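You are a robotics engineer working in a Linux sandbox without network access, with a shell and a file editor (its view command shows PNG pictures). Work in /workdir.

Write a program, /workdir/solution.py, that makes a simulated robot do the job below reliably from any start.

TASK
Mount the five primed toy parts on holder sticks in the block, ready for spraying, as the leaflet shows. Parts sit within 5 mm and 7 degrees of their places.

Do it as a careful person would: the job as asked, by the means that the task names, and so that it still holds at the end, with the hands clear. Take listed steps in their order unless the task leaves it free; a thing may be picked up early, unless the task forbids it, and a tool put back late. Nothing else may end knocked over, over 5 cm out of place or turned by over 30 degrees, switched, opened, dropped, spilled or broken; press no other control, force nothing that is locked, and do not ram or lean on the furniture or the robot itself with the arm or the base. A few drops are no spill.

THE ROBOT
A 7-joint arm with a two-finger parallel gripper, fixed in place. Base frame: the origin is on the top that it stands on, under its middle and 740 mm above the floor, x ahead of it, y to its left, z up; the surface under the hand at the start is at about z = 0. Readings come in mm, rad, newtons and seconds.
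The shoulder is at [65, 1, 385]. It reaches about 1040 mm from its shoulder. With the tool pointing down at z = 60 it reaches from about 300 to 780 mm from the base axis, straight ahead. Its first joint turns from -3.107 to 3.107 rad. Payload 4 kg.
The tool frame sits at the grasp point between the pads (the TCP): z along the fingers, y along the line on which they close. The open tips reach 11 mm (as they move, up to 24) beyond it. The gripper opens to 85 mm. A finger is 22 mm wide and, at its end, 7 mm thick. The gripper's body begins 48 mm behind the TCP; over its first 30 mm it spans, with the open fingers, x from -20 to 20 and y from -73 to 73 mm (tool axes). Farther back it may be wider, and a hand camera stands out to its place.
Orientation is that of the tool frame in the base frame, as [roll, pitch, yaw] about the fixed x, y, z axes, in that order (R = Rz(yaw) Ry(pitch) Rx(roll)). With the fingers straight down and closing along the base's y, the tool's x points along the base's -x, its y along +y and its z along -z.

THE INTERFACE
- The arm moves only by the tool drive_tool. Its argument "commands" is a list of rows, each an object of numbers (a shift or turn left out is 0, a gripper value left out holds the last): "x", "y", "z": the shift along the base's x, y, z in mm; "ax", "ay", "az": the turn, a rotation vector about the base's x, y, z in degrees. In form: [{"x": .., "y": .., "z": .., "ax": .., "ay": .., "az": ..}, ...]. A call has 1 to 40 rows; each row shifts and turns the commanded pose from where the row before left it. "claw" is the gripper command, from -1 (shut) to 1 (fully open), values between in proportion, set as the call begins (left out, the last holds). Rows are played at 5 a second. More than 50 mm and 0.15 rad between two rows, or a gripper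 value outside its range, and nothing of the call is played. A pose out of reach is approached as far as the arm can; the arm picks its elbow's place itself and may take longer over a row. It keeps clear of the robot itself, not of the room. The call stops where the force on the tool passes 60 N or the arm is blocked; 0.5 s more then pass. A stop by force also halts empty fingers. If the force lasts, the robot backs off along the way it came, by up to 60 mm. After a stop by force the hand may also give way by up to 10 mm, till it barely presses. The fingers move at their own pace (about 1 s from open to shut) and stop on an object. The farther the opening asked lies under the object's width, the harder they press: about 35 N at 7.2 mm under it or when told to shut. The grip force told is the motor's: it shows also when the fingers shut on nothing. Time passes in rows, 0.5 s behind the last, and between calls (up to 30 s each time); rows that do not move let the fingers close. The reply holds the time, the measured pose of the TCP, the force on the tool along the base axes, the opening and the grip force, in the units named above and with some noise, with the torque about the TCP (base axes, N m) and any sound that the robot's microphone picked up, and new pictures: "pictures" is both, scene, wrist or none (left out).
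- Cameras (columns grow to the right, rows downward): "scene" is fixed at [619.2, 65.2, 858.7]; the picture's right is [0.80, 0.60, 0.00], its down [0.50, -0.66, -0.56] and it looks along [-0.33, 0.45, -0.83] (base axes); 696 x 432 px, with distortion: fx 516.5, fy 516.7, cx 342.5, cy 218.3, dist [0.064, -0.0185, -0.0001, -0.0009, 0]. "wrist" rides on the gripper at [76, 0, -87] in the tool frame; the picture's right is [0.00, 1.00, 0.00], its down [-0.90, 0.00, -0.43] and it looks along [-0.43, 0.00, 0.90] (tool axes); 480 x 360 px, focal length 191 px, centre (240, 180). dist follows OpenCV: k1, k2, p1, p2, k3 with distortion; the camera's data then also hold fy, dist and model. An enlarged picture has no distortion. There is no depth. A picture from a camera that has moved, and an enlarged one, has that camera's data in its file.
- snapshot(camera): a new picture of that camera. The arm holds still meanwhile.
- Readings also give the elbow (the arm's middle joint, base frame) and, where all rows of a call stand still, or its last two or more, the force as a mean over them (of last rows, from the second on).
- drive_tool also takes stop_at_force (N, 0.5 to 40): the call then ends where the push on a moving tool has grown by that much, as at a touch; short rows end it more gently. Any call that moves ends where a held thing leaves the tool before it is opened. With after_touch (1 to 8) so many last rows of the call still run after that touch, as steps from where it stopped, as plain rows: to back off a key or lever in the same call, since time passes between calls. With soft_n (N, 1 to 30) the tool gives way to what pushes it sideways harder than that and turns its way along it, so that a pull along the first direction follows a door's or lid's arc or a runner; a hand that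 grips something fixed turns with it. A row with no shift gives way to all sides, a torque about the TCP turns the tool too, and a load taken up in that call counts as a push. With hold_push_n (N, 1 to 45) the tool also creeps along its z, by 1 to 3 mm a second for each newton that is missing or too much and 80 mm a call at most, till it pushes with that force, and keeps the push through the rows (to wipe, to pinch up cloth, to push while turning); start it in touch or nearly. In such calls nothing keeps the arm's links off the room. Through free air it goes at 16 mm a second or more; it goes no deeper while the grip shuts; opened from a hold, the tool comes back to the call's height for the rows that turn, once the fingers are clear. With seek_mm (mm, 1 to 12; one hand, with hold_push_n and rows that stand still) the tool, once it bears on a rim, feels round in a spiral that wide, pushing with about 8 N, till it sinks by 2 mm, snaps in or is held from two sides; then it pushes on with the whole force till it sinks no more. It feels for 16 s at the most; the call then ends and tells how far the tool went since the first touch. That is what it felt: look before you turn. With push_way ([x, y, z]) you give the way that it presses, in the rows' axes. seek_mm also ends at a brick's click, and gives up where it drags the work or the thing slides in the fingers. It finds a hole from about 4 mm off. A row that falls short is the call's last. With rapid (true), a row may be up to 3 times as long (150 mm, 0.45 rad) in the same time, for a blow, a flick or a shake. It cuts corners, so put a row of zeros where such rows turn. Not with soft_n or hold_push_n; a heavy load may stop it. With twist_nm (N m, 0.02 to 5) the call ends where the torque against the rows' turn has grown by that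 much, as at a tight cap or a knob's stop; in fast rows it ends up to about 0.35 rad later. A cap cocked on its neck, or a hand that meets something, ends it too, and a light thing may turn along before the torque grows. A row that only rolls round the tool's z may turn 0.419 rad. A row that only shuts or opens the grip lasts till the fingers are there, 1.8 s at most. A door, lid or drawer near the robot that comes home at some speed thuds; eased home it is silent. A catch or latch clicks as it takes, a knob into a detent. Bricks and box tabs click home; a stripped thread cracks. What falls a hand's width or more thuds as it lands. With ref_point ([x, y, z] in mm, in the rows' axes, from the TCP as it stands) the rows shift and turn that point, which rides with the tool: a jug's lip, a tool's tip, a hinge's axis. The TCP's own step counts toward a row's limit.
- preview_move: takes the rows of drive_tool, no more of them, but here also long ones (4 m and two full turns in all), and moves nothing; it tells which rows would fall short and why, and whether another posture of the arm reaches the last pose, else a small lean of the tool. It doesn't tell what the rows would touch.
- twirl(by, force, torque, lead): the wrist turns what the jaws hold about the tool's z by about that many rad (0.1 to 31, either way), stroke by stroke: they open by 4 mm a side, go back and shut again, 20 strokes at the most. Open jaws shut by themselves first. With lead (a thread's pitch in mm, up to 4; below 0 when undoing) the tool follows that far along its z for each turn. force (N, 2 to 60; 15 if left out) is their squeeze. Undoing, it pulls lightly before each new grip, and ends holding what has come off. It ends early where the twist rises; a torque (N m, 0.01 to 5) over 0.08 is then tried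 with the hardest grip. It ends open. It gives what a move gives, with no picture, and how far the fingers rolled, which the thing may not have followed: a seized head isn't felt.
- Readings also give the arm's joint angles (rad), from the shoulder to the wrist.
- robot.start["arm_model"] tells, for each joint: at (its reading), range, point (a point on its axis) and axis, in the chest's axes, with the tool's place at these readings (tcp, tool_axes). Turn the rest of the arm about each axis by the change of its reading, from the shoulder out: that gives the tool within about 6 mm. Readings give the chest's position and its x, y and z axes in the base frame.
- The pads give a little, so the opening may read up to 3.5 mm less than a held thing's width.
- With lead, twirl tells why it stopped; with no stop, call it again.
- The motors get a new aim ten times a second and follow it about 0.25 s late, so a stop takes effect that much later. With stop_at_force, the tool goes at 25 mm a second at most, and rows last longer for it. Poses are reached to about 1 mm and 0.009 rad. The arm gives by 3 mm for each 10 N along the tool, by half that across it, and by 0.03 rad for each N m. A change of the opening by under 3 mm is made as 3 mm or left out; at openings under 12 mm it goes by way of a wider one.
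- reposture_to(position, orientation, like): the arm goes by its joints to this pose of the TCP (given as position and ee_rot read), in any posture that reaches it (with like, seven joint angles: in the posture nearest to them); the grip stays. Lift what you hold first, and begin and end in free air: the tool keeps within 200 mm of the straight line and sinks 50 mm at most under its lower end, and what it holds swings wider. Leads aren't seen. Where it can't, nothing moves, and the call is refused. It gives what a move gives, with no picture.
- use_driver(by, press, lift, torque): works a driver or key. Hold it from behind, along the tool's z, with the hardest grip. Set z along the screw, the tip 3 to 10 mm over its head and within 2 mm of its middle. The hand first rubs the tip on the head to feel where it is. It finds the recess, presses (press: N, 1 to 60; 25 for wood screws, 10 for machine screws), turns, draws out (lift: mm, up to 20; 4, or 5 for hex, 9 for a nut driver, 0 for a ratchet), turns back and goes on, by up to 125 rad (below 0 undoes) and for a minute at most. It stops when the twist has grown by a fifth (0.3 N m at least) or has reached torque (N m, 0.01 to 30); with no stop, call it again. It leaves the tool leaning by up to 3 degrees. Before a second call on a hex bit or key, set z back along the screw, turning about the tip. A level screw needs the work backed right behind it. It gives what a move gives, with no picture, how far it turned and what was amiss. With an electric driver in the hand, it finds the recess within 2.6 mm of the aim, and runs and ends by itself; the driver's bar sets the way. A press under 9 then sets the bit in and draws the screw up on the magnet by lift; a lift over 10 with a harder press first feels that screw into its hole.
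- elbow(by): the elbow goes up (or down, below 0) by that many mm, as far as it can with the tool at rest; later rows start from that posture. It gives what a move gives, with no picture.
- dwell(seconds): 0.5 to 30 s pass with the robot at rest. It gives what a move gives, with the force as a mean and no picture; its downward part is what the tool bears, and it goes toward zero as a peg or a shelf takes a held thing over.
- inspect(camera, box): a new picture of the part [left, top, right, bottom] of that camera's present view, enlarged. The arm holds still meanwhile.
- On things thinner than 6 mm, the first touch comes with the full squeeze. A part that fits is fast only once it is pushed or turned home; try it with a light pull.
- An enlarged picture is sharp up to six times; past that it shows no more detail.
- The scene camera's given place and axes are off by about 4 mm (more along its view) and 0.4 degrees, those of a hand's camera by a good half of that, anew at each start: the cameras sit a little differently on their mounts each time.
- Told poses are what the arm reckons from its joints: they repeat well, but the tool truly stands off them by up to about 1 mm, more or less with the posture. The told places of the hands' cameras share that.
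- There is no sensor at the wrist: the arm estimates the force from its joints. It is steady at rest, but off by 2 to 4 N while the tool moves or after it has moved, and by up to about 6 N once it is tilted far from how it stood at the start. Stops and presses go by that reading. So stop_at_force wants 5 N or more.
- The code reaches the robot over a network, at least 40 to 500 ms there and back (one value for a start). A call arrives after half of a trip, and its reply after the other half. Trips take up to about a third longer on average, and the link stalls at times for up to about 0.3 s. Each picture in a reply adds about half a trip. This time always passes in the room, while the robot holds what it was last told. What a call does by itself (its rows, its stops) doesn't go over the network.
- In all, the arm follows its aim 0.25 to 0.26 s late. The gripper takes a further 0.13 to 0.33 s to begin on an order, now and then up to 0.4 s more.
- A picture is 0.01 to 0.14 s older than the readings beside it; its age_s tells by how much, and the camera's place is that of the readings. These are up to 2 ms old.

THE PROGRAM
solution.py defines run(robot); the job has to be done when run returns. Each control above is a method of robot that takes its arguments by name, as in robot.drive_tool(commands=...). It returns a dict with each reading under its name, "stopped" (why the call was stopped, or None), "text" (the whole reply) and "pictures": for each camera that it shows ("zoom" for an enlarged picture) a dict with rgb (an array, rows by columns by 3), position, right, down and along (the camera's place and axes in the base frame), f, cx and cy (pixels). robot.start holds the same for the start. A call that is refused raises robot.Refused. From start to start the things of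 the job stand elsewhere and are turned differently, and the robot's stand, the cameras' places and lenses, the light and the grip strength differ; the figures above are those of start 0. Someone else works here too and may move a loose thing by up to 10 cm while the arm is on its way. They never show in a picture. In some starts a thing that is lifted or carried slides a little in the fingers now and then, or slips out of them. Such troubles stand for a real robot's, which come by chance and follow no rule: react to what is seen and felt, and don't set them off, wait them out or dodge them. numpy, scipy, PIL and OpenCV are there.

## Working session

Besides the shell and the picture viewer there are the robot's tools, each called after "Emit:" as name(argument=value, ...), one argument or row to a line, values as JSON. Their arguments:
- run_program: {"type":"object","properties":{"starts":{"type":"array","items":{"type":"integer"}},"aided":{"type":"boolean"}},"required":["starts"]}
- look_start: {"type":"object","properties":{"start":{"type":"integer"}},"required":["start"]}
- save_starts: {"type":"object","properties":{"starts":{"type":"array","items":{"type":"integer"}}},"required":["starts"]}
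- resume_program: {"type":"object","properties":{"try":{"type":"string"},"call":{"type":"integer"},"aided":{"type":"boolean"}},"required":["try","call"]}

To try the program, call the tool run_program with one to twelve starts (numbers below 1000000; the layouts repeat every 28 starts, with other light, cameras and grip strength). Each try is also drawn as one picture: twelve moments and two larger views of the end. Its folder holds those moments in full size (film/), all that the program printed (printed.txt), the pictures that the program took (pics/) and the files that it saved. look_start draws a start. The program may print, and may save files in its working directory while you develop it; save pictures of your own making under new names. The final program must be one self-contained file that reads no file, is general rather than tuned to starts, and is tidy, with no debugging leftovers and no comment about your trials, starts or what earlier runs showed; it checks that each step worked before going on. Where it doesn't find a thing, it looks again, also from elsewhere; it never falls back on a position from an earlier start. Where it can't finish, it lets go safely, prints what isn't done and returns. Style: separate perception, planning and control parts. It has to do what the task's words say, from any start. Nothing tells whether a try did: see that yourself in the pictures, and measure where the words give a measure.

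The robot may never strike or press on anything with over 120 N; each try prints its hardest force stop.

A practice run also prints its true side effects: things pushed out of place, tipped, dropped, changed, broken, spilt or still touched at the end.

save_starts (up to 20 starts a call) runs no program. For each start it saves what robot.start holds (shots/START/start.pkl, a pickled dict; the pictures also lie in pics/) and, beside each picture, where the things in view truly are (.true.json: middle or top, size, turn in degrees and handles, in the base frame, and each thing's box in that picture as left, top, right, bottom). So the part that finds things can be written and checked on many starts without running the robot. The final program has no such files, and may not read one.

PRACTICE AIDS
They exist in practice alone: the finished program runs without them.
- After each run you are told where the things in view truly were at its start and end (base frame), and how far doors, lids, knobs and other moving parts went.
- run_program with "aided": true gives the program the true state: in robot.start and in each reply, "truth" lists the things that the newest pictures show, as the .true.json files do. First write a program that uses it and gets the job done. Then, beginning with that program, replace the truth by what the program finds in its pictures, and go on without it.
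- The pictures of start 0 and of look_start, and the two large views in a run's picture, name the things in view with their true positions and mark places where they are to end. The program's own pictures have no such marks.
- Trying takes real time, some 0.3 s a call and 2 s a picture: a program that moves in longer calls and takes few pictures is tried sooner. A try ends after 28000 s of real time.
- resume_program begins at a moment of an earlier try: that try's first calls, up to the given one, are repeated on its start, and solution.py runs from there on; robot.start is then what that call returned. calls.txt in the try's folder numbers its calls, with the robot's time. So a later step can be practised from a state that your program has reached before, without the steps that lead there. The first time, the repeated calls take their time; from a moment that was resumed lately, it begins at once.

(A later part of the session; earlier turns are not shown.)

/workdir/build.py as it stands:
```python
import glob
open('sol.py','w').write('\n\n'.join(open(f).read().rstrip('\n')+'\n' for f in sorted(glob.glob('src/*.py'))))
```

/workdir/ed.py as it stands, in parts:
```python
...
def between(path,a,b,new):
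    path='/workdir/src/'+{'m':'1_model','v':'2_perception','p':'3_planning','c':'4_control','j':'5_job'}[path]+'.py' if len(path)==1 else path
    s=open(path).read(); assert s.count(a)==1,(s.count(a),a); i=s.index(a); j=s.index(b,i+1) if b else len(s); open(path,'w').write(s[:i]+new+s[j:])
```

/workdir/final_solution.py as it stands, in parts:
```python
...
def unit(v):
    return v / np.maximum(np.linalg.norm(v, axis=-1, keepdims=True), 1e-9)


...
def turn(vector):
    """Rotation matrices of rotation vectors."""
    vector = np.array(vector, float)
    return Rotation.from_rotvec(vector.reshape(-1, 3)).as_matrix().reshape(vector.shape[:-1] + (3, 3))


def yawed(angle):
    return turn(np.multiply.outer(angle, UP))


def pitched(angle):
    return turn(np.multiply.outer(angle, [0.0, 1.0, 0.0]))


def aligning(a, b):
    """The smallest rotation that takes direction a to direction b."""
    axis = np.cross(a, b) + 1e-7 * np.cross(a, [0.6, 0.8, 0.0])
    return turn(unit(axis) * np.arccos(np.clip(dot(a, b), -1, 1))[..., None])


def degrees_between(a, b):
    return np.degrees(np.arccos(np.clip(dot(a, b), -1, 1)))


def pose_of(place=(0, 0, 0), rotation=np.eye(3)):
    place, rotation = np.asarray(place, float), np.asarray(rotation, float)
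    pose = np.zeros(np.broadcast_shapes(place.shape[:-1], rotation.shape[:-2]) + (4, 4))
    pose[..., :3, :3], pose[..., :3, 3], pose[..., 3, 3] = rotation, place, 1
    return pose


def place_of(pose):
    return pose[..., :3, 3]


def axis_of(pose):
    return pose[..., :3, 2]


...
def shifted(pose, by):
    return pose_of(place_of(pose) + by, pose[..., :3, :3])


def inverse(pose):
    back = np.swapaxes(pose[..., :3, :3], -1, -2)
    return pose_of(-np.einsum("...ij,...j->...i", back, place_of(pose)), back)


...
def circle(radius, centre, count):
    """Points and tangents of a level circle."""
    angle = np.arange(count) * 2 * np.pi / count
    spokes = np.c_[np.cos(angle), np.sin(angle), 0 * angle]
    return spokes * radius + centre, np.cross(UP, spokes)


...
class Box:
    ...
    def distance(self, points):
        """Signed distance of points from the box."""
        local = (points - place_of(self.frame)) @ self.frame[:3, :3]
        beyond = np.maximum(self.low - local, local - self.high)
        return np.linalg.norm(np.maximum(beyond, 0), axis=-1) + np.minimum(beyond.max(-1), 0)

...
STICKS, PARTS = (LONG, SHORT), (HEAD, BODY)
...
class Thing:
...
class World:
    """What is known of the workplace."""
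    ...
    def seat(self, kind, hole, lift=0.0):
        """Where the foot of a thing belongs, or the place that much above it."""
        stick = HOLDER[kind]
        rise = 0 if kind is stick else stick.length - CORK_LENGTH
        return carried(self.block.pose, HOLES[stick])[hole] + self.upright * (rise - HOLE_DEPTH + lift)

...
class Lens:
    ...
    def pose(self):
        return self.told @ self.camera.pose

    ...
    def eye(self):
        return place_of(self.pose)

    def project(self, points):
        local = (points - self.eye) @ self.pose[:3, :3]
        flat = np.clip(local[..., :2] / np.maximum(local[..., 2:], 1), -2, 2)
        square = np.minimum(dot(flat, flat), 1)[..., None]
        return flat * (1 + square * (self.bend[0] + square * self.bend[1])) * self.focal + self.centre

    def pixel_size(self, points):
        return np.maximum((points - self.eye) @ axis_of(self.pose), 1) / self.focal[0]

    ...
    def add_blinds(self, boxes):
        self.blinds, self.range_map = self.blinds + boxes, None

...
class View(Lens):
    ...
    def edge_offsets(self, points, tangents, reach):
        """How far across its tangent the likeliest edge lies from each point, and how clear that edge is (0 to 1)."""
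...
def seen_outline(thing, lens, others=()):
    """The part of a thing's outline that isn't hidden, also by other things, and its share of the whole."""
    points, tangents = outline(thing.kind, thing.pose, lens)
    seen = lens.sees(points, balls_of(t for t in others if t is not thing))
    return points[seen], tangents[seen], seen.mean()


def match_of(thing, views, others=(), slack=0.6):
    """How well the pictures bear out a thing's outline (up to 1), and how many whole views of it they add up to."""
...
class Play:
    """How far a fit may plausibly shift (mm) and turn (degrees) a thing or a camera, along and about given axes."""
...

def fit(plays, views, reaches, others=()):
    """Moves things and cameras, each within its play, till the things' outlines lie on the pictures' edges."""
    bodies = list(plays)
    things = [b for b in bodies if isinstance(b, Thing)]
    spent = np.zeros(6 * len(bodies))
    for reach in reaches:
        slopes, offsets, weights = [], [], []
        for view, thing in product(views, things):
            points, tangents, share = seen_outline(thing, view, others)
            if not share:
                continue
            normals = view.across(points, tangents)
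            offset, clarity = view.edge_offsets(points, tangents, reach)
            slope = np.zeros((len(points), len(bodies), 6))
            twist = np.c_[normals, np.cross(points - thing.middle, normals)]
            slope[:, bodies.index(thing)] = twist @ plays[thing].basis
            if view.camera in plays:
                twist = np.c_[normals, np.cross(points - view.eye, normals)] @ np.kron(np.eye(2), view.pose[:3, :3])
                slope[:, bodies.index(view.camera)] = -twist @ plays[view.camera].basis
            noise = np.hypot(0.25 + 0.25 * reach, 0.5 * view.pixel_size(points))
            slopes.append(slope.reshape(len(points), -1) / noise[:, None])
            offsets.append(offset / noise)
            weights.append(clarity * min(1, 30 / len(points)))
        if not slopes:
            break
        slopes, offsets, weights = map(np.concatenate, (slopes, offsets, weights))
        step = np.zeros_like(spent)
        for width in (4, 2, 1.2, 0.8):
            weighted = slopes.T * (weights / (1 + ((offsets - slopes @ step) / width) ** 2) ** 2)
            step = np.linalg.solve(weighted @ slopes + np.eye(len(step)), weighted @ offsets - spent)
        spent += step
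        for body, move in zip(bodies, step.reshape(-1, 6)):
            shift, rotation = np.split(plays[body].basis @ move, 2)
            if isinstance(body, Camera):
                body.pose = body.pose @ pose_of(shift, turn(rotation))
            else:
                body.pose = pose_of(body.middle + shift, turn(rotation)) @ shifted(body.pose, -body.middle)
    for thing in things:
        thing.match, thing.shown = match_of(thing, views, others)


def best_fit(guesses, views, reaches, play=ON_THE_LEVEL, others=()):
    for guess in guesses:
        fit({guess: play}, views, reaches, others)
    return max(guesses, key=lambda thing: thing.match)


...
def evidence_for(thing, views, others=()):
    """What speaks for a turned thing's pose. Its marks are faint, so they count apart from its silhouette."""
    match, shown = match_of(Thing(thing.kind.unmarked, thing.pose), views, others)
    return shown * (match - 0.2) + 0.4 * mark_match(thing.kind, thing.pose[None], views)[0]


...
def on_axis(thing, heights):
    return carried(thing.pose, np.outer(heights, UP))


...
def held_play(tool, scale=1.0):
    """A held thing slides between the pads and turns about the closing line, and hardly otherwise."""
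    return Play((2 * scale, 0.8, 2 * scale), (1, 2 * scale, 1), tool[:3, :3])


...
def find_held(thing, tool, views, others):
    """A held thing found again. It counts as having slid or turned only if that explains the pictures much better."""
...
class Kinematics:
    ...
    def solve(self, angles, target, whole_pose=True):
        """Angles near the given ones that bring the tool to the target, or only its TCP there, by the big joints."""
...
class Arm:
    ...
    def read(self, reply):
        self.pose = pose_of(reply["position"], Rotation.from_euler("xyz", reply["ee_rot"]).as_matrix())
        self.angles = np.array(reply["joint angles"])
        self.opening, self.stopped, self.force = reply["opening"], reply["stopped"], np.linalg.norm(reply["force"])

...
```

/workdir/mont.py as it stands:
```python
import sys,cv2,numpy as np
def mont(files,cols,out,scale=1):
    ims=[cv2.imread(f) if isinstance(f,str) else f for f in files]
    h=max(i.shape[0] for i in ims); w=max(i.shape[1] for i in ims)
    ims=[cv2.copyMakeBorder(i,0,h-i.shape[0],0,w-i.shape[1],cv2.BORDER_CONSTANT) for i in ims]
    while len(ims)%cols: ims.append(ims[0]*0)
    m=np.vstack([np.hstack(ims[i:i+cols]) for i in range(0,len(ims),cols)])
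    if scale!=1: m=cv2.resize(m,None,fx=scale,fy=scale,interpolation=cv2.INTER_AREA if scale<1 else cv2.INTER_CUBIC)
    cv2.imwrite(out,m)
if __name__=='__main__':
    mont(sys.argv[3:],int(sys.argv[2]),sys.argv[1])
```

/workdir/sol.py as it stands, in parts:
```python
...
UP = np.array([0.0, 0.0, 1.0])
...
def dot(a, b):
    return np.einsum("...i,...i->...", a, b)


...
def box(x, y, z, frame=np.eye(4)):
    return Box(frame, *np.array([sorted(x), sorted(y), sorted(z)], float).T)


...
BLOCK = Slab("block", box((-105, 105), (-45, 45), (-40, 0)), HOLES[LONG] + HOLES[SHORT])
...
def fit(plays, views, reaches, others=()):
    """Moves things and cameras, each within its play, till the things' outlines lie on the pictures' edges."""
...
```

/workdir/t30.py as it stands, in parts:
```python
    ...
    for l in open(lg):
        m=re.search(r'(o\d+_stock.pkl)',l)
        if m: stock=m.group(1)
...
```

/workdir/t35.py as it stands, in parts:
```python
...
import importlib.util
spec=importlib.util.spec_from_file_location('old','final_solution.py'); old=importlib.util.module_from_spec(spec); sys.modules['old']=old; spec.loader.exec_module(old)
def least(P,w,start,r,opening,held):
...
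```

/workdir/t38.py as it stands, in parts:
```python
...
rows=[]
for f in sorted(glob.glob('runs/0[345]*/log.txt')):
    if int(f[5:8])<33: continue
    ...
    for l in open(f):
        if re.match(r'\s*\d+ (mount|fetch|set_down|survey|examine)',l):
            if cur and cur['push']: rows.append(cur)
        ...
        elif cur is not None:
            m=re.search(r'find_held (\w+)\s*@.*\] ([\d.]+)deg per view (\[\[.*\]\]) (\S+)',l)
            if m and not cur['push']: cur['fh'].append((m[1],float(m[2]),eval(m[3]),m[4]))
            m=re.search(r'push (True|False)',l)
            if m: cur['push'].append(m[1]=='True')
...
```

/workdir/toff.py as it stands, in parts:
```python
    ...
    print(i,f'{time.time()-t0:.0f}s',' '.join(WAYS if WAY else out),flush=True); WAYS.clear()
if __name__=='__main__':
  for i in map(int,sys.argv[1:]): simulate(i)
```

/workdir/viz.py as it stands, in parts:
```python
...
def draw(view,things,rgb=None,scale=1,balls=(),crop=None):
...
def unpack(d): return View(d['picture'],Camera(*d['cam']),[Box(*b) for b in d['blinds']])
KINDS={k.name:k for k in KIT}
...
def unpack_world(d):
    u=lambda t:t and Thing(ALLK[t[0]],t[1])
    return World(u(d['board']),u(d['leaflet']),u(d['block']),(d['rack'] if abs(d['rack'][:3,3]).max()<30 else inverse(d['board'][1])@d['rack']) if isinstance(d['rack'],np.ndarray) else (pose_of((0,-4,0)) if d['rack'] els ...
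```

```bash
cd /workdir; cat > t39.py <<'E'
"""Replays the two sights before a stick's first push, with several ways to fit; prints tip-hole offsets."""
import re,glob,pickle,sys,numpy as np
from viz import *
def cases():
    rows=[]
    for f in sorted(glob.glob('runs/0[345]*/log.txt')):
        if int(f[5:8])<33: continue
        cur=None; stock=None
        for l in open(f):
            m=re.search(r'(o\d+_stock.pkl)',l)
            if m: stock=m[1]
            if re.match(r'\s*\d+ (mount|fetch|set_down|survey|examine)',l):
                if cur and cur['push']: rows.append(cur)
                cur=dict(f=f[5:-8],fh=[],push=[],stock=stock,hole=int(l.split()[2]),block=None) if ' mount' in l else None
            elif cur is not None:
                m=re.search(r'find_held (\w+)\s*@.*\] ([\d.]+)deg per view (\[\[.*\]\]) (\S+)',l)
                if m and not cur['push']: cur['fh'].append(m[4]); cur['kind']=m[1]
                m=re.search(r'block@\[(.*?)\].*? d\[(.*?)\]',l)
                if m and cur['block'] is None: cur['block']=np.array(m[1].split(),float)-np.array(m[2].split(),float)
                m=re.search(r'push (True|False)',l)
                if m: cur['push'].append(m[1]=='True')
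        if cur and cur['push']: rows.append(cur)
    return [r for r in rows if len(r['fh'])==2 and r['kind'] in('long','short')]
def load(r):
    ds=[pickle.load(open(f"runs/{r['f']}/{n}.pkl",'rb')) for n in r['fh']]
    w=unpack_world(pickle.load(open(f"runs/{r['f']}/{r['stock']}",'rb'))['world'])
    w.block.pose=shifted(w.block.pose,r['block']-w.block.middle); return ds,w
def shows_foot(t,v):
    p=seen_outline(t,v)[0]; return (((p-place_of(t.pose))@axis_of(t.pose))<20).sum()>=6
def replay(r,ds,w,opt,mask=False):
    kind=KINDS[ds[0]['kind']]; held=inverse(ds[0]['tool'])@ds[0]['pose']; block=w.block
    for d in ds:
        views=[unpack(v) for v in d['views']]; tool=d['tool']; thing=Thing(kind,tool@held)
        if mask:
            e=views[1].eye; c=on_axis(thing,[kind.length-14-45])[0]; c=e+(c-e)*0.7
            views[1].add_blinds([box((-32,32),(-32,32),(-45*.7,45*.7),pose_of(c))] if 0 else [box((-30,30),(-30,30),(-60,0),pose_of(e+(on_axis(thing,[kind.length-14])[0]-e)*.7+unit((e-c)*[1,1,0])*42,aligning(UP,UP)@yawed(np.arctan2(*(e-c)[1::-1]))@pitched(0)).dot(pose_of((0,0,38))))])
        thing,block=opt(thing,Thing(BLOCK,block.pose),tool,views)
        held=inverse(tool)@thing.pose
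    W=World(w.board,w.leaflet,block); mouth=W.seat(kind,r['hole'],25)
    across=unit(tool[:3,1]*[1,1,0]); along=unit(axis_of(tool)*[1,1,0])
    off=place_of(thing.pose)-mouth
    return np.array([off@along,off@across,off[2]]),seen_outline(thing,views[1])[2],shows_foot(thing,views[1])
BP=Play((2,2,.7),(0,0,.5)); CP=Play((1,1,1),(0,0,0))
def now(thing,block,tool,views):
    fit({thing:held_play(tool)},views,(3,2,1,.7))
    fit({thing:held_play(tool),block:BP,views[1].camera:CP},views,(3,2,1,.7),[thing]); return thing,block
def noturn(thing,block,tool,views):
    p=Play((2,.8,2),(1,0,1),tool[:3,:3])
    fit({thing:p},views,(3,2,1,.7))
    fit({thing:p,block:BP,views[1].camera:CP},views,(3,2,1,.7),[thing]); return thing,block
def wrist_stick(thing,block,tool,views):
    fit({thing:held_play(tool)},views[:1],(3,2,1,.7))
    fit({block:BP,views[1].camera:CP},views,(3,2,1,.7),[thing]); return thing,block
def wrist_all(thing,block,tool,views):
    fit({thing:held_play(tool)},views[:1],(3,2,1,.7))
    fit({thing:held_play(tool),block:BP},views[:1],(3,2,1,.7),[thing]); return thing,block
def slide_only(thing,block,tool,views):
    a=axis_of(thing.pose); c=tool[:3,1]; n=unit(np.cross(c,a)); p=Play((0,.8,2),(1,0,0),np.array([n,np.cross(a,n),a]).T)
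    fit({thing:p},views,(3,2,1,.7))
    fit({thing:p,block:BP,views[1].camera:CP},views,(3,2,1,.7),[thing]); return thing,block
def slide_wrist(thing,block,tool,views):
    a=axis_of(thing.pose); c=tool[:3,1]; n=unit(np.cross(c,a)); p=Play((0,.8,2),(1,0,0),np.array([n,np.cross(a,n),a]).T)
    fit({thing:p,block:BP},views[:1],(3,2,1,.7),[thing]); return thing,block
def joint_only(thing,block,tool,views):
    p=Play((1,.8,1),(1,0.5,1),tool[:3,:3])
    fit({thing:p,block:BP,views[1].camera:Play((2,2,2),(0,0,0))},views,(3,2,1,.7),[thing]); return thing,block
OPTS=[now,noturn,wrist_stick,wrist_all,slide_only,slide_wrist,joint_only]
if __name__=='__main__':
    out=[]
    for r in cases():
        try: ds,w=load(r)
        except Exception as e: print(r['f'],e); continue
        ref,sh,foot=replay(r,ds,w,now)
        res=[replay(r,ds,w,o)[0]-ref for o in (OPTS[1:] if not foot else [wrist_stick,wrist_all,slide_wrist,joint_only])]
        out.append((r,foot,res))
        print(r['f'],r['kind'],'F' if foot else '-',f'{sh:.2f}',''.join('T' if p else 'x' for p in r['push']),' '.join(f'{x[0]:5.1f},{x[1]:4.1f} |' for x in res),flush=True)
    pickle.dump(out,open('t39.pkl','wb'))
E
export OMP_NUM_THREADS=1 OPENBLAS_NUM_THREADS=1; timeout 570 python3 t39.py > t39.txt 2>&1; grep -c . t39.txt; grep " - " t39.txt; grep " F " t39.txt | grep "x" | cut -c1-150
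```

```text
205
034_start31 short - 0.58 T   0.3, 0.1 |  -0.5, 0.2 |  -0.5, 0.1 |   0.6, 0.2 |   0.7, 0.4 |   0.2, 0.1 |
035_start103 short - 0.07 xxT  -2.2, 0.1 |  -2.0,-0.1 |  -2.0,-0.1 |  -2.8, 0.1 |  -3.0,-0.1 |  -2.4,-0.1 |
035_start103 short - 0.00 T  -0.2, 0.0 |  -0.3, 0.1 |  -0.1, 0.0 |  -0.0, 0.0 |  -0.1, 0.0 |  -0.3,-0.0 |
035_start104 short - 0.06 T  -1.0,-0.1 |  -0.3, 0.0 |  -0.1,-0.1 |  -0.9,-0.0 |  -0.9,-0.0 |  -0.9,-0.1 |
037_start118 short - 0.05 TT   0.4, 0.0 |  -0.1,-0.2 |   1.6, 0.5 |  -0.4,-0.1 |   0.8, 0.4 |  -0.1,-0.1 |
037_start118 short - 0.28 T   0.1,-0.0 |   0.2, 0.0 |   0.7, 0.4 |  -0.2,-0.2 |  -0.9, 0.6 |  -0.3,-0.0 |
037_start143 short - 0.56 T   0.3,-0.0 |  -0.2,-0.0 |  -0.1,-0.0 |   0.3, 0.0 |   0.2,-0.2 |   0.1,-0.1 |
037_start143 short - 0.64 T  -0.4, 0.2 |  -0.7, 0.2 |  -0.8, 0.2 |  -0.4, 0.1 |  -0.8, 0.2 |  -0.1, 0.0 |
037_start148 short - 0.59 T  -0.9,-0.1 |   0.9,-0.0 |   1.1,-0.0 |  -1.5, 0.0 |  -2.0,-0.1 |  -0.9, 0.0 |
038_start143 short - 0.61 T  -0.0,-0.0 |  -0.3, 0.1 |  -0.3, 0.0 |  -0.4, 0.1 |  -1.0,-0.1 |   0.0, 0.0 |
038_start143 short - 0.61 T  -0.2,-0.1 |  -0.8, 0.2 |  -0.7,-0.1 |  -0.1, 0.1 |   0.0, 0.1 |  -0.0,-0.1 |
040_start204 short - 0.47 T  -1.6,-0.1 |  -0.2,-0.0 |  -0.1,-0.1 |  -3.5,-0.0 |  -4.0,-0.1 |  -2.2, 0.0 |
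044_start203 short - 0.57 T   0.5,-0.0 |   0.2, 0.0 |  -0.1, 0.1 |   0.7, 0.0 |   0.7, 0.1 |   0.5, 0.1 |
045_start203 short - 0.32 T   7.2,-0.1 |   1.7,-0.1 |   1.7,-0.1 |   1.9, 0.2 |   1.8,-0.1 |   4.1,-0.1 |
051_start227 short - 0.58 T   0.6, 0.3 |  -0.4, 0.2 |  -0.3, 0.1 |   1.0, 0.6 |   1.5, 0.4 |   0.2, 0.2 |
056_start235 short - 0.05 xxx  -8.1, 0.1 |  -2.9,-0.1 |  -2.3,-0.2 |  -7.8, 0.9 |  -5.4,-0.2 |  -8.4, 1.0 |
056_start235 short - 0.47 T  -2.5, 0.0 |   0.6,-0.2 |   2.1,-0.6 |  -2.4, 0.2 |  -0.7,-0.6 |  -2.0,-0.3 |
056_start235 short - 0.17 xxx  -7.3, 0.0 |  -2.4,-0.0 |  -2.0,-0.1 |  -7.1,-0.0 |  -6.8,-0.0 |  -6.9,-0.1 |
056_start235 short - 0.29 xxxxx  -4.5, 0.1 |  -1.7, 0.0 |  -1.1,-0.1 |  -4.2, 0.2 |  -4.0,-0.1 |  -4.1,-0.1 |
056_start235 short - 0.40 xxxxx  -2.2, 0.2 |   1.3,-0.2 |  -2.8,-0.4 |  -4.6,-0.1 |  -4.5,-0.6 |  -4.5,-0.5 |
056_start235 short - 0.19 T  -0.0, 0.0 |  -0.5,-0.1 |  -0.2, 0.1 |  -0.3, 0.0 |  -0.4, 0.1 |   0.1, 0.2 |
033_start25 short F 0.74 xT  -0.7, 0.2 |  -0.5, 0.2 |  -2.5, 0.2 |   0.0, 0.5 |
033_start57 long F 0.85 TxT  -0.2, 0.1 |   0.1,-0.1 |   0.1,-0.1 |  -0.4,-0.1 |
034_start31 long F 0.80 xxT  -1.5, 1.0 |  -1.8, 0.9 |  -0.9, 0.7 |  -0.1, 0.3 |
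034_start31 long F 0.77 xT  -1.1, 0.9 |  -1.1, 1.2 |   0.4, 1.1 |   0.0,-0.3 |
034_start52 long F 0.87 xxT  -2.4, 0.2 |  -1.4, 0.3 |  -5.5, 0.4 |  -3.8, 0.6 |
035_start101 long F 0.80 xT  -0.4,-0.1 |  -0.1,-0.1 |   0.7,-0.1 |   0.1, 0.1 |
035_start102 short F 0.78 xT   2.7,-0.1 |   3.0,-0.1 |   2.7,-0.1 |   0.9,-0.5 |
035_start104 long F 0.83 xT  -0.6,-0.1 |  -0.1,-0.0 |   0.4,-0.1 |   0.0,-0.0 |
036_start106 long F 0.86 xxx  -0.0,-0.2 |  -0.1,-0.1 |  -0.5,-0.1 |  -0.1,-0.0 |
036_start111 long F 0.75 xT  -0.5, 0.2 |  -0.8, 0.2 |   0.9, 0.2 |  -0.0, 0.1 |
036_start120 long F 0.32 xT   1.4,-0.0 |   1.8, 0.1 |   1.6, 0.1 |   0.5, 0.1 |
037_start139 long F 0.83 xT   0.1, 0.0 |   0.5,-0.1 |   1.3,-0.1 |   0.1,-0.2 |
037_start139 long F 0.88 xT   1.8,-0.3 |   1.5,-0.5 |   3.0,-0.5 |   1.9,-1.0 |
037_start139 short F 0.76 xT   0.6,-0.6 |   0.5,-1.1 |   1.1,-1.1 |   1.2,-1.1 |
037_start139 short F 0.91 xxx   1.9,-0.2 |   1.5,-0.3 |   1.3,-0.4 |   2.6,-1.0 |
037_start152 short F 0.76 xxT  -0.6,-0.0 |  -1.0, 0.1 |  -0.5, 0.2 |   0.1,-0.1 |
038_start139 long F 0.81 xxx  -0.2, 0.0 |  -0.2,-0.0 |   0.2, 0.0 |  -0.1, 0.0 |
038_start171 long F 0.81 xxT  -0.5,-0.3 |  -0.6,-0.3 |  -0.8,-0.3 |  -0.0,-0.0 |
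043_start209 long F 0.87 xxx   0.0, 0.1 |   0.8, 0.1 |  -0.7, 0.1 |  -0.8, 0.1 |
043_start209 long F 0.77 xT   2.5,-0.0 |   5.0, 0.3 |   1.0, 0.3 |   0.1, 0.3 |
043_start209 short F 0.81 x   0.4, 0.1 |   0.7, 0.2 |  -1.8, 0.2 |  -0.2, 0.1 |
043_start213 long F 0.80 x   1.7, 0.2 |   2.8, 0.0 |   1.8,-0.0 |   0.6, 0.1 |
043_start213 long F 0.78 x   0.4, 0.2 |   0.9, 0.1 |   1.2, 0.1 |  -0.1,-0.0 |
043_start213 short F 0.72 x  -0.6, 0.2 |   0.4, 0.1 |   1.1, 0.1 |   0.0,-0.0 |
051_start224 long F 0.83 xxT   0.9, 0.0 |   1.7, 0.0 |  -0.2,-0.0 |  -0.1, 0.0 |
051_start227 long F 0.79 xT   0.0,-0.1 |   1.1,-0.3 |  -0.3,-0.3 |  -0.1,-0.1 |
```

```bash
cd /workdir; cat ed.py; python3 - <<'E'
from ed import *
between('v','def fit(plays, views, reaches, others=()):','def best_fit(','''def fit(plays, views, reaches, others=()):
    """Moves things and cameras, each within its play, till the things' outlines lie on the pictures' edges. Light and
    blur make a turned thing look a trifle thicker or thinner in each view, so that doesn't count as its distance."""
    bodies = list(plays)
    things = [b for b in bodies if isinstance(b, Thing)]
    sightings = list(product(views, things))
    spent = np.zeros(6 * len(bodies) + len(sightings))
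    for reach in reaches:
        slopes, offsets, weights = [], [], []
        for own_column, (view, thing) in zip(np.eye(len(sightings)), sightings):
            points, tangents, share = seen_outline(thing, view, others)
            if not share:
                continue
            normals, pixel = view.across(points, tangents), view.pixel_size(points)
            offset, clarity = view.edge_offsets(points, tangents, reach)
            slope = np.zeros((len(points), len(bodies), 6))
            twist = np.c_[normals, np.cross(points - thing.middle, normals)]
            slope[:, bodies.index(thing)] = twist @ plays[thing].basis
            if view.camera in plays:
                twist = np.c_[normals, np.cross(points - view.eye, normals)] @ np.kron(np.eye(2), view.pose[:3, :3])
                slope[:, bodies.index(view.camera)] = -twist @ plays[view.camera].basis
            swell = np.outer(pixel, own_column) * (thing.kind in STICKS)
            noise = np.hypot(0.25 + 0.25 * reach, 0.5 * pixel)
            slopes.append(np.c_[slope.reshape(len(points), -1), swell] / noise[:, None])
            offsets.append(offset / noise)
            weights.append(clarity * min(1, 30 / len(points)))
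        if not slopes:
            break
        slopes, offsets, weights = map(np.concatenate, (slopes, offsets, weights))
        step = np.zeros_like(spent)
        for width in (4, 2, 1.2, 0.8):
            weighted = slopes.T * (weights / (1 + ((offsets - slopes @ step) / width) ** 2) ** 2)
            step = np.linalg.solve(weighted @ slopes + np.eye(len(step)), weighted @ offsets - spent)
        step = step[:6 * len(bodies)]
        spent[:len(step)] += step
        for body, move in zip(bodies, step.reshape(-1, 6)):
            shift, rotation = np.split(plays[body].basis @ move, 2)
            if isinstance(body, Camera):
                body.pose = body.pose @ pose_of(shift, turn(rotation))
            else:
                body.pose = pose_of(body.middle + shift, turn(rotation)) @ shifted(body.pose, -body.middle)
    for thing in things:
        thing.match, thing.shown = match_of(thing, views, others)


''')
E
python3 build.py; grep -n "^def fit" -A8 sol.py | head -12; grep -n "^def best_fit" -B4 sol.py
cat > t40.py <<'E'
from t39 import *
import t39, importlib.util
spec=importlib.util.spec_from_file_location('old','final_solution.py'); old=importlib.util.module_from_spec(spec); sys.modules['old']=old; spec.loader.exec_module(old)
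src=open('final_solution.py').read(); a=src.index('def fit(plays'); b=src.index('def best_fit(')
ns=dict(vars(sol)); exec(src[a:b],ns); oldfit=ns['fit']; newfit=sol.fit
for r in cases():
    ds,w=load(r)
    t39.fit=oldfit; ref,sh,foot=replay(r,ds,w,now); nt=replay(r,ds,w,noturn)[0]-ref; wo=replay(r,ds,w,wrist_all)[0]-ref
    t39.fit=newfit; res=[replay(r,ds,w,o)[0]-ref for o in (now,wrist_all)]
    print(r['f'],r['kind'],'F' if foot else '-',f'{sh:.2f}',''.join('T' if p else 'x' for p in r['push']),' '.join(f'{x[0]:5.1f} {x[1]:4.1f} |' for x in [nt,wo]+res),flush=True)
E
export OMP_NUM_THREADS=1 OPENBLAS_NUM_THREADS=1; timeout 570 python3 t40.py > t40.txt 2>&1; grep -c . t40.txt; echo "cols: old noturn | old wrist only | new | new wrist only"; grep " - " t40.txt; python3 - <<'E'
import numpy as np
R=[l.replace('|','').split() for l in open('/workdir/t40.txt') if ' F ' in l]
A=np.array([r[5:] for r in R if r[4]=='T'],float); print(len(A),'rms',np.sqrt((A**2).mean(0)).round(2),'p95',np.percentile(abs(A),95,axis=0).round(1),'mean',A.mean(0).round(2))
E
```

```text
def sub(path,a,b):
    path='/workdir/src/'+{'m':'1_model','v':'2_perception','p':'3_planning','c':'4_control','j':'5_job'}[path]+'.py' if len(path)==1 else path
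    s=open(path).read(); assert s.count(a)==1,(s.count(a),path,a); open(path,'w').write(s.replace(a,b))
def between(path,a,b,new):
    path='/workdir/src/'+{'m':'1_model','v':'2_perception','p':'3_planning','c':'4_control','j':'5_job'}[path]+'.py' if len(path)==1 else path
    s=open(path).read(); assert s.count(a)==1,(s.count(a),a); i=s.index(a); j=s.index(b,i+1) if b else len(s); open(path,'w').write(s[:i]+new+s[j:])
618:def fit(plays, views, reaches, others=()):
619-    """Moves things and cameras, each within its play, till the things' outlines lie on the pictures' edges. Light and
620-    blur make a turned thing look a trifle thicker or thinner in each view, so that doesn't count as its distance."""
621-    bodies = list(plays)
622-    things = [b for b in bodies if isinstance(b, Thing)]
623-    sightings = list(product(views, things))
624-    spent = np.zeros(6 * len(bodies) + len(sightings))
625-    for reach in reaches:
626-        slopes, offsets, weights = [], [], []
--
931:def fitted(things, views, others):
932-    for thing in things:
659-    for thing in things:
660-        thing.match, thing.shown = match_of(thing, views, others)
661-
662-
663:def best_fit(guesses, views, reaches, play=ON_THE_LEVEL, others=()):
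205
cols: old noturn | old wrist only | new | new wrist only
034_start31 short - 0.58 T   0.3  0.1 |  -0.5  0.1 |   0.2 -0.1 |  -0.2  0.1 |
035_start103 short - 0.07 xxT  -2.2  0.1 |  -2.0 -0.1 |  -3.1  0.1 |  -3.1 -0.1 |
035_start103 short - 0.00 T  -0.2  0.0 |  -0.1  0.0 |  -0.3  0.0 |  -0.3  0.0 |
035_start104 short - 0.06 T  -1.0 -0.1 |  -0.1 -0.1 |  -1.3 -0.0 |  -1.4 -0.1 |
037_start118 short - 0.05 TT   0.4  0.0 |   1.6  0.5 |  -0.2 -0.0 |   1.2  0.5 |
037_start118 short - 0.28 T   0.1 -0.0 |   0.7  0.4 |  -1.3  0.1 |  -0.6  0.5 |
037_start143 short - 0.56 T   0.3 -0.0 |  -0.1 -0.0 |   0.1  0.1 |   0.2 -0.1 |
037_start143 short - 0.64 T  -0.4  0.2 |  -0.8  0.2 |   0.1  0.0 |  -0.4  0.2 |
037_start148 short - 0.59 T  -0.9 -0.1 |   1.1 -0.0 |   0.2  0.0 |  -1.6  0.0 |
038_start143 short - 0.61 T  -0.0 -0.0 |  -0.3  0.0 |   0.2  0.2 |   0.0  0.1 |
038_start143 short - 0.61 T  -0.2 -0.1 |  -0.7 -0.1 |   0.0  0.0 |  -0.4 -0.1 |
040_start204 short - 0.47 T  -1.6 -0.1 |  -0.1 -0.1 |  -0.5  0.0 |  -0.1 -0.1 |
044_start203 short - 0.57 T   0.5 -0.0 |  -0.1  0.1 |  -0.3 -0.0 |  -0.6  0.1 |
045_start203 short - 0.32 T   7.2 -0.1 |   1.7 -0.1 |  -0.2 -0.0 |  -0.6 -0.1 |
051_start227 short - 0.58 T   0.6  0.3 |  -0.3  0.1 |   0.2  0.0 |   0.3  0.0 |
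056_start235 short - 0.05 xxx  -8.1  0.1 |  -2.3 -0.2 |  -0.1  0.1 |  -2.7 -0.2 |
056_start235 short - 0.47 T  -2.5  0.0 |   2.1 -0.6 |  -1.5  0.0 |   0.7 -0.6 |
056_start235 short - 0.17 xxx  -7.3  0.0 |  -2.0 -0.1 |  -1.6  0.0 |  -3.1 -0.1 |
056_start235 short - 0.29 xxxxx  -4.5  0.1 |  -1.1 -0.1 |  -4.2  0.0 |  -4.1 -0.2 |
056_start235 short - 0.40 xxxxx  -2.2  0.2 |  -2.8 -0.4 |  -3.7  0.1 |  -4.1 -0.5 |
056_start235 short - 0.19 T  -0.0  0.0 |  -0.2  0.1 |   0.6 -0.0 |   0.1  0.0 |
157 rms [0.86 0.17 2.74 0.27 0.21 0.1  1.91 0.27] p95 [1.9 0.3 6.1 0.6 0.4 0.2 4.2 0.6] mean [-0.05  0.01  1.09  0.04 -0.07  0.02 -0.24  0.04]
```

```bash
cd /workdir; cat > t41.py <<'E'
from t39 import *
rs=[r for r in cases() if r['f']=='056_start235' and r['kind']=='short']
ims=[]
for r in (rs[0],rs[2]):
    ds,w=load(r); d=ds[0]; views=[unpack(v) for v in d['views']]; tool=d['tool']; t0=Thing(SHORT,d['pose']); t1=Thing(SHORT,d['pose'])
    fit({t1:held_play(tool)},views,(3,2,1,.7))
    al=unit(axis_of(tool)*[1,1,0]); print('tip moved',(place_of(t1.pose)-place_of(t0.pose))@al,'top',(on_axis(t1,[82])-on_axis(t0,[82]))@al,(place_of(t1.pose)-place_of(t0.pose))[2])
    for v in views:
        t2=Thing(SHORT,d['pose']); fit({t2:held_play(tool)},[v],(3,2,1,.7)); print('  alone',v.camera.name,(place_of(t2.pose)-place_of(t0.pose))@al,(on_axis(t2,[82])-on_axis(t0,[82]))@al,(place_of(t2.pose)-place_of(t0.pose))[2])
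    for t in (t0,t1):
        for v in views:
            p,tg,_=seen_outline(t,v); off,cl=v.edge_offsets(p,tg,1.5); q=p+v.across(p,tg)*off[:,None]
            S=5; im=draw(v,[t],scale=S)
            for u,c in zip((v.project(q)+.5)*S-.5,cl): cv2.circle(im,tuple(np.round(u).astype(int)),2,(255,0,255) if c>.5 else (255,200,200),-1)
            c=(v.project(on_axis(t,[41 if v is views[0] else 70]))[0]*S).astype(int); ims.append(im[max(c[1]-420,0):c[1]+380,c[0]-130:c[0]+130])
h=min(i.shape[0] for i in ims); cv2.imwrite('my/o235b.png',np.hstack([np.pad(i,((0,800-i.shape[0]),(0,0),(0,0))) for i in ims]))
E
python3 t41.py
```

```text
tip moved 1.457975752838677 top [-3.87] 0.6508302000202804
  alone wrist 2.2434456342086206 [2.15] 1.3776117437300854
  alone scene -0.46557772680149234 [-1.84] -1.4205568521460066
tip moved 0.0795548055378356 top [-0.78] -1.085014222100071
  alone wrist 1.3667485826661296 [1.36] -0.371402251875665
  alone scene -0.1393746014109809 [-0.78] -1.086418159820738
```

View /workdir/my/o235b.png

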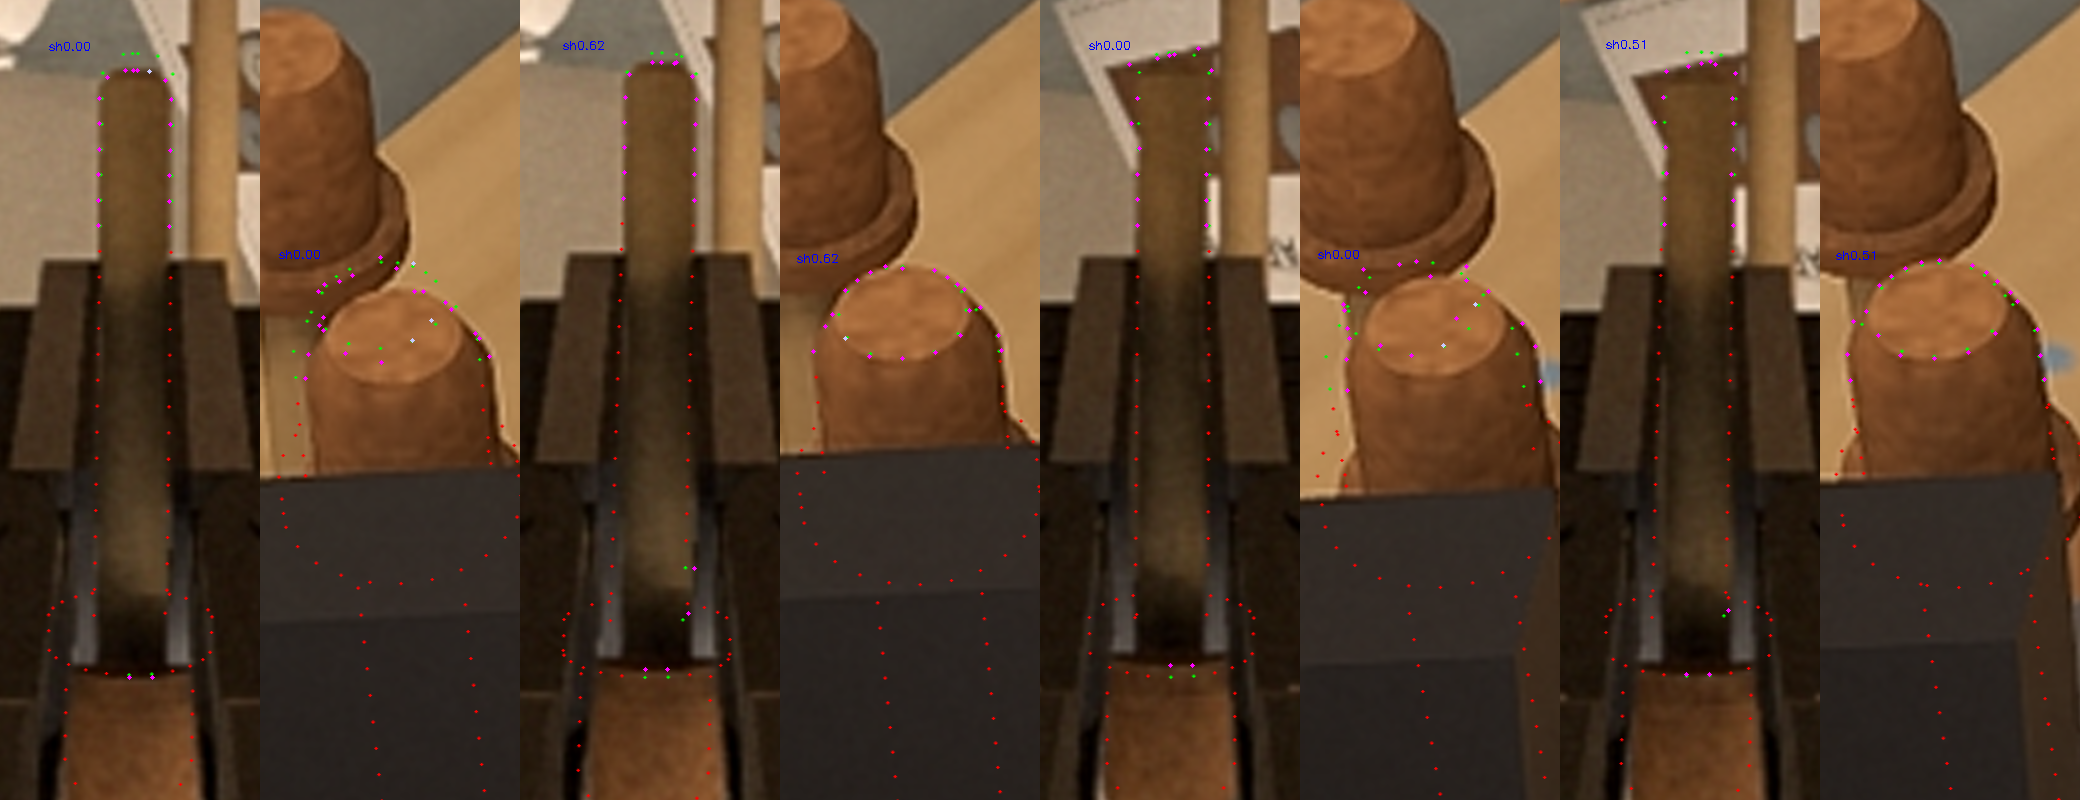

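```bash
cd /workdir; cat > t42.py <<'E'
from t39 import *
def span(t,v):
    p=seen_outline(t,v)[0]; h=(p-place_of(t.pose))@axis_of(t.pose); return (np.ptp(h),h.std()) if len(h) else (0,0)
for r in cases():
    ds,w=load(r); d=ds[0]; views=[unpack(v) for v in d['views']]; tool=d['tool']; k=KINDS[d['kind']]; t0=Thing(k,d['pose'])
    v2=unpack(ds[1]['views'][1]); s2=span(Thing(k,ds[1]['pose']),v2); s1=span(t0,views[1])
    if min(s1[1],s2[1])>14: continue
    a=Thing(k,d['pose']); fit({a:Play((2,.8,2),(1,0,1),tool[:3,:3])},views,(3,2,1,.7))
    b=find_held(t0,tool,views,[])
    print(r['f'],r['kind'],''.join('T' if p else 'x' for p in r['push']),'span %.0f/%.1f %.0f/%.1f'%(*s1,*s2),'turn %.1f'%degrees_between(axis_of(b.pose),axis_of(t0.pose)),'ev noturn %.2f free %.2f'%(evidence_for(a,views),evidence_for(b,views)),np.round([match_of(a,[v])[0] for v in views],2),np.round([match_of(b,[v])[0] for v in views],2),flush=True)
E
export OMP_NUM_THREADS=1 OPENBLAS_NUM_THREADS=1; timeout 570 python3 t42.py
```

```text
033_start24 short TT span 35/9.3 77/33.9 turn 15.8 ev noturn 0.05 free 0.22 [0.67 0.02] [0.75 0.65]
033_start24 short T span 8/2.2 8/2.2 turn 0.8 ev noturn 0.09 free 0.09 [0.49 0.27] [0.53 0.26]
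034_start31 short T span 31/9.4 31/9.3 turn 0.1 ev noturn 0.83 free 0.82 [0.59 0.7 ] [0.58 0.72]
035_start101 short T span 13/4.2 16/5.1 turn 0.4 ev noturn 0.14 free 0.15 [0.58 0.44] [0.63 0.4 ]
035_start101 short T span 13/4.1 13/4.1 turn 0.5 ev noturn 0.13 free 0.14 [0.6  0.41] [0.66 0.4 ]
035_start103 short xxT span 9/3.2 0/0.0 turn 0.6 ev noturn 0.13 free 0.12 [0.61 0.22] [0.62 0.22]
035_start103 short T span 2/1.0 0/0.0 turn 0.3 ev noturn 0.02 free 0.03 [0.24 0.1 ] [0.25 0.12]
035_start104 short T span 13/4.2 11/3.4 turn 0.7 ev noturn 0.10 free 0.11 [0.46 0.37] [0.46 0.38]
035_start104 short T span 7/2.7 12/4.3 turn 0.2 ev noturn 0.13 free 0.13 [0.66 0.19] [0.69 0.19]
037_start118 short TT span 7/2.8 2/0.7 turn 0.1 ev noturn 0.11 free 0.10 [0.57 0.21] [0.57 0.14]
037_start118 short T span 20/6.8 20/8.5 turn 0.6 ev noturn 0.19 free 0.19 [0.71 0.45] [0.68 0.48]
037_start143 short T span 31/9.0 31/9.0 turn 0.6 ev noturn 0.77 free 0.78 [0.53 0.61] [0.54 0.61]
037_start143 short T span 80/17.4 37/10.7 turn 0.4 ev noturn 0.66 free 0.66 [0.46 0.53] [0.42 0.59]
037_start148 short T span 34/9.4 34/9.5 turn 0.9 ev noturn 0.34 free 0.33 [0.53 0.47] [0.54 0.48]
038_start143 short T span 80/19.3 80/12.8 turn 0.2 ev noturn 0.84 free 0.84 [0.55 0.67] [0.54 0.68]
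038_start143 short T span 80/13.6 37/10.8 turn 0.2 ev noturn 0.78 free 0.81 [0.46 0.7 ] [0.45 0.7 ]
040_start204 short T span 20/8.0 31/8.8 turn 1.1 ev noturn 0.24 free 0.22 [0.42 0.43] [0.38 0.43]
044_start203 short T span 34/10.0 34/10.1 turn 0.8 ev noturn 0.51 free 0.50 [0.74 0.54] [0.74 0.6 ]
045_start203 short T span 31/9.2 34/10.4 turn 4.4 ev noturn 0.23 free 0.31 [0.46 0.51] [0.56 0.7 ]
051_start227 short T span 37/9.7 37/9.9 turn 0.7 ev noturn 0.83 free 0.86 [0.5 0.7] [0.5  0.71]
056_start235 long T span 100/21.2 5/1.5 turn 2.4 ev noturn 0.25 free 0.24 [0.72 0.49] [0.74 0.5 ]
056_start235 short xxx span 7/2.5 0/0.0 turn 3.8 ev noturn 0.06 free 0.34 [0.62 0.05] [0.6  0.63]
056_start235 short T span 20/8.1 20/7.9 turn 1.0 ev noturn 0.45 free 0.44 [0.68 0.67] [0.66 0.67]
056_start235 short xxx span 10/3.1 5/1.4 turn 1.2 ev noturn 0.29 free 0.28 [0.41 0.57] [0.43 0.59]
056_start235 short xxxxx span 17/6.3 17/5.6 turn 0.9 ev noturn 0.35 free 0.36 [0.38 0.65] [0.4  0.63]
056_start235 short xxxxx span 17/7.2 20/7.6 turn 1.2 ev noturn 0.38 free 0.36 [0.41 0.62] [0.41 0.61]
056_start235 short T span 20/8.0 18/5.9 turn 0.4 ev noturn 0.41 free 0.40 [0.66 0.29] [0.65 0.25]
```

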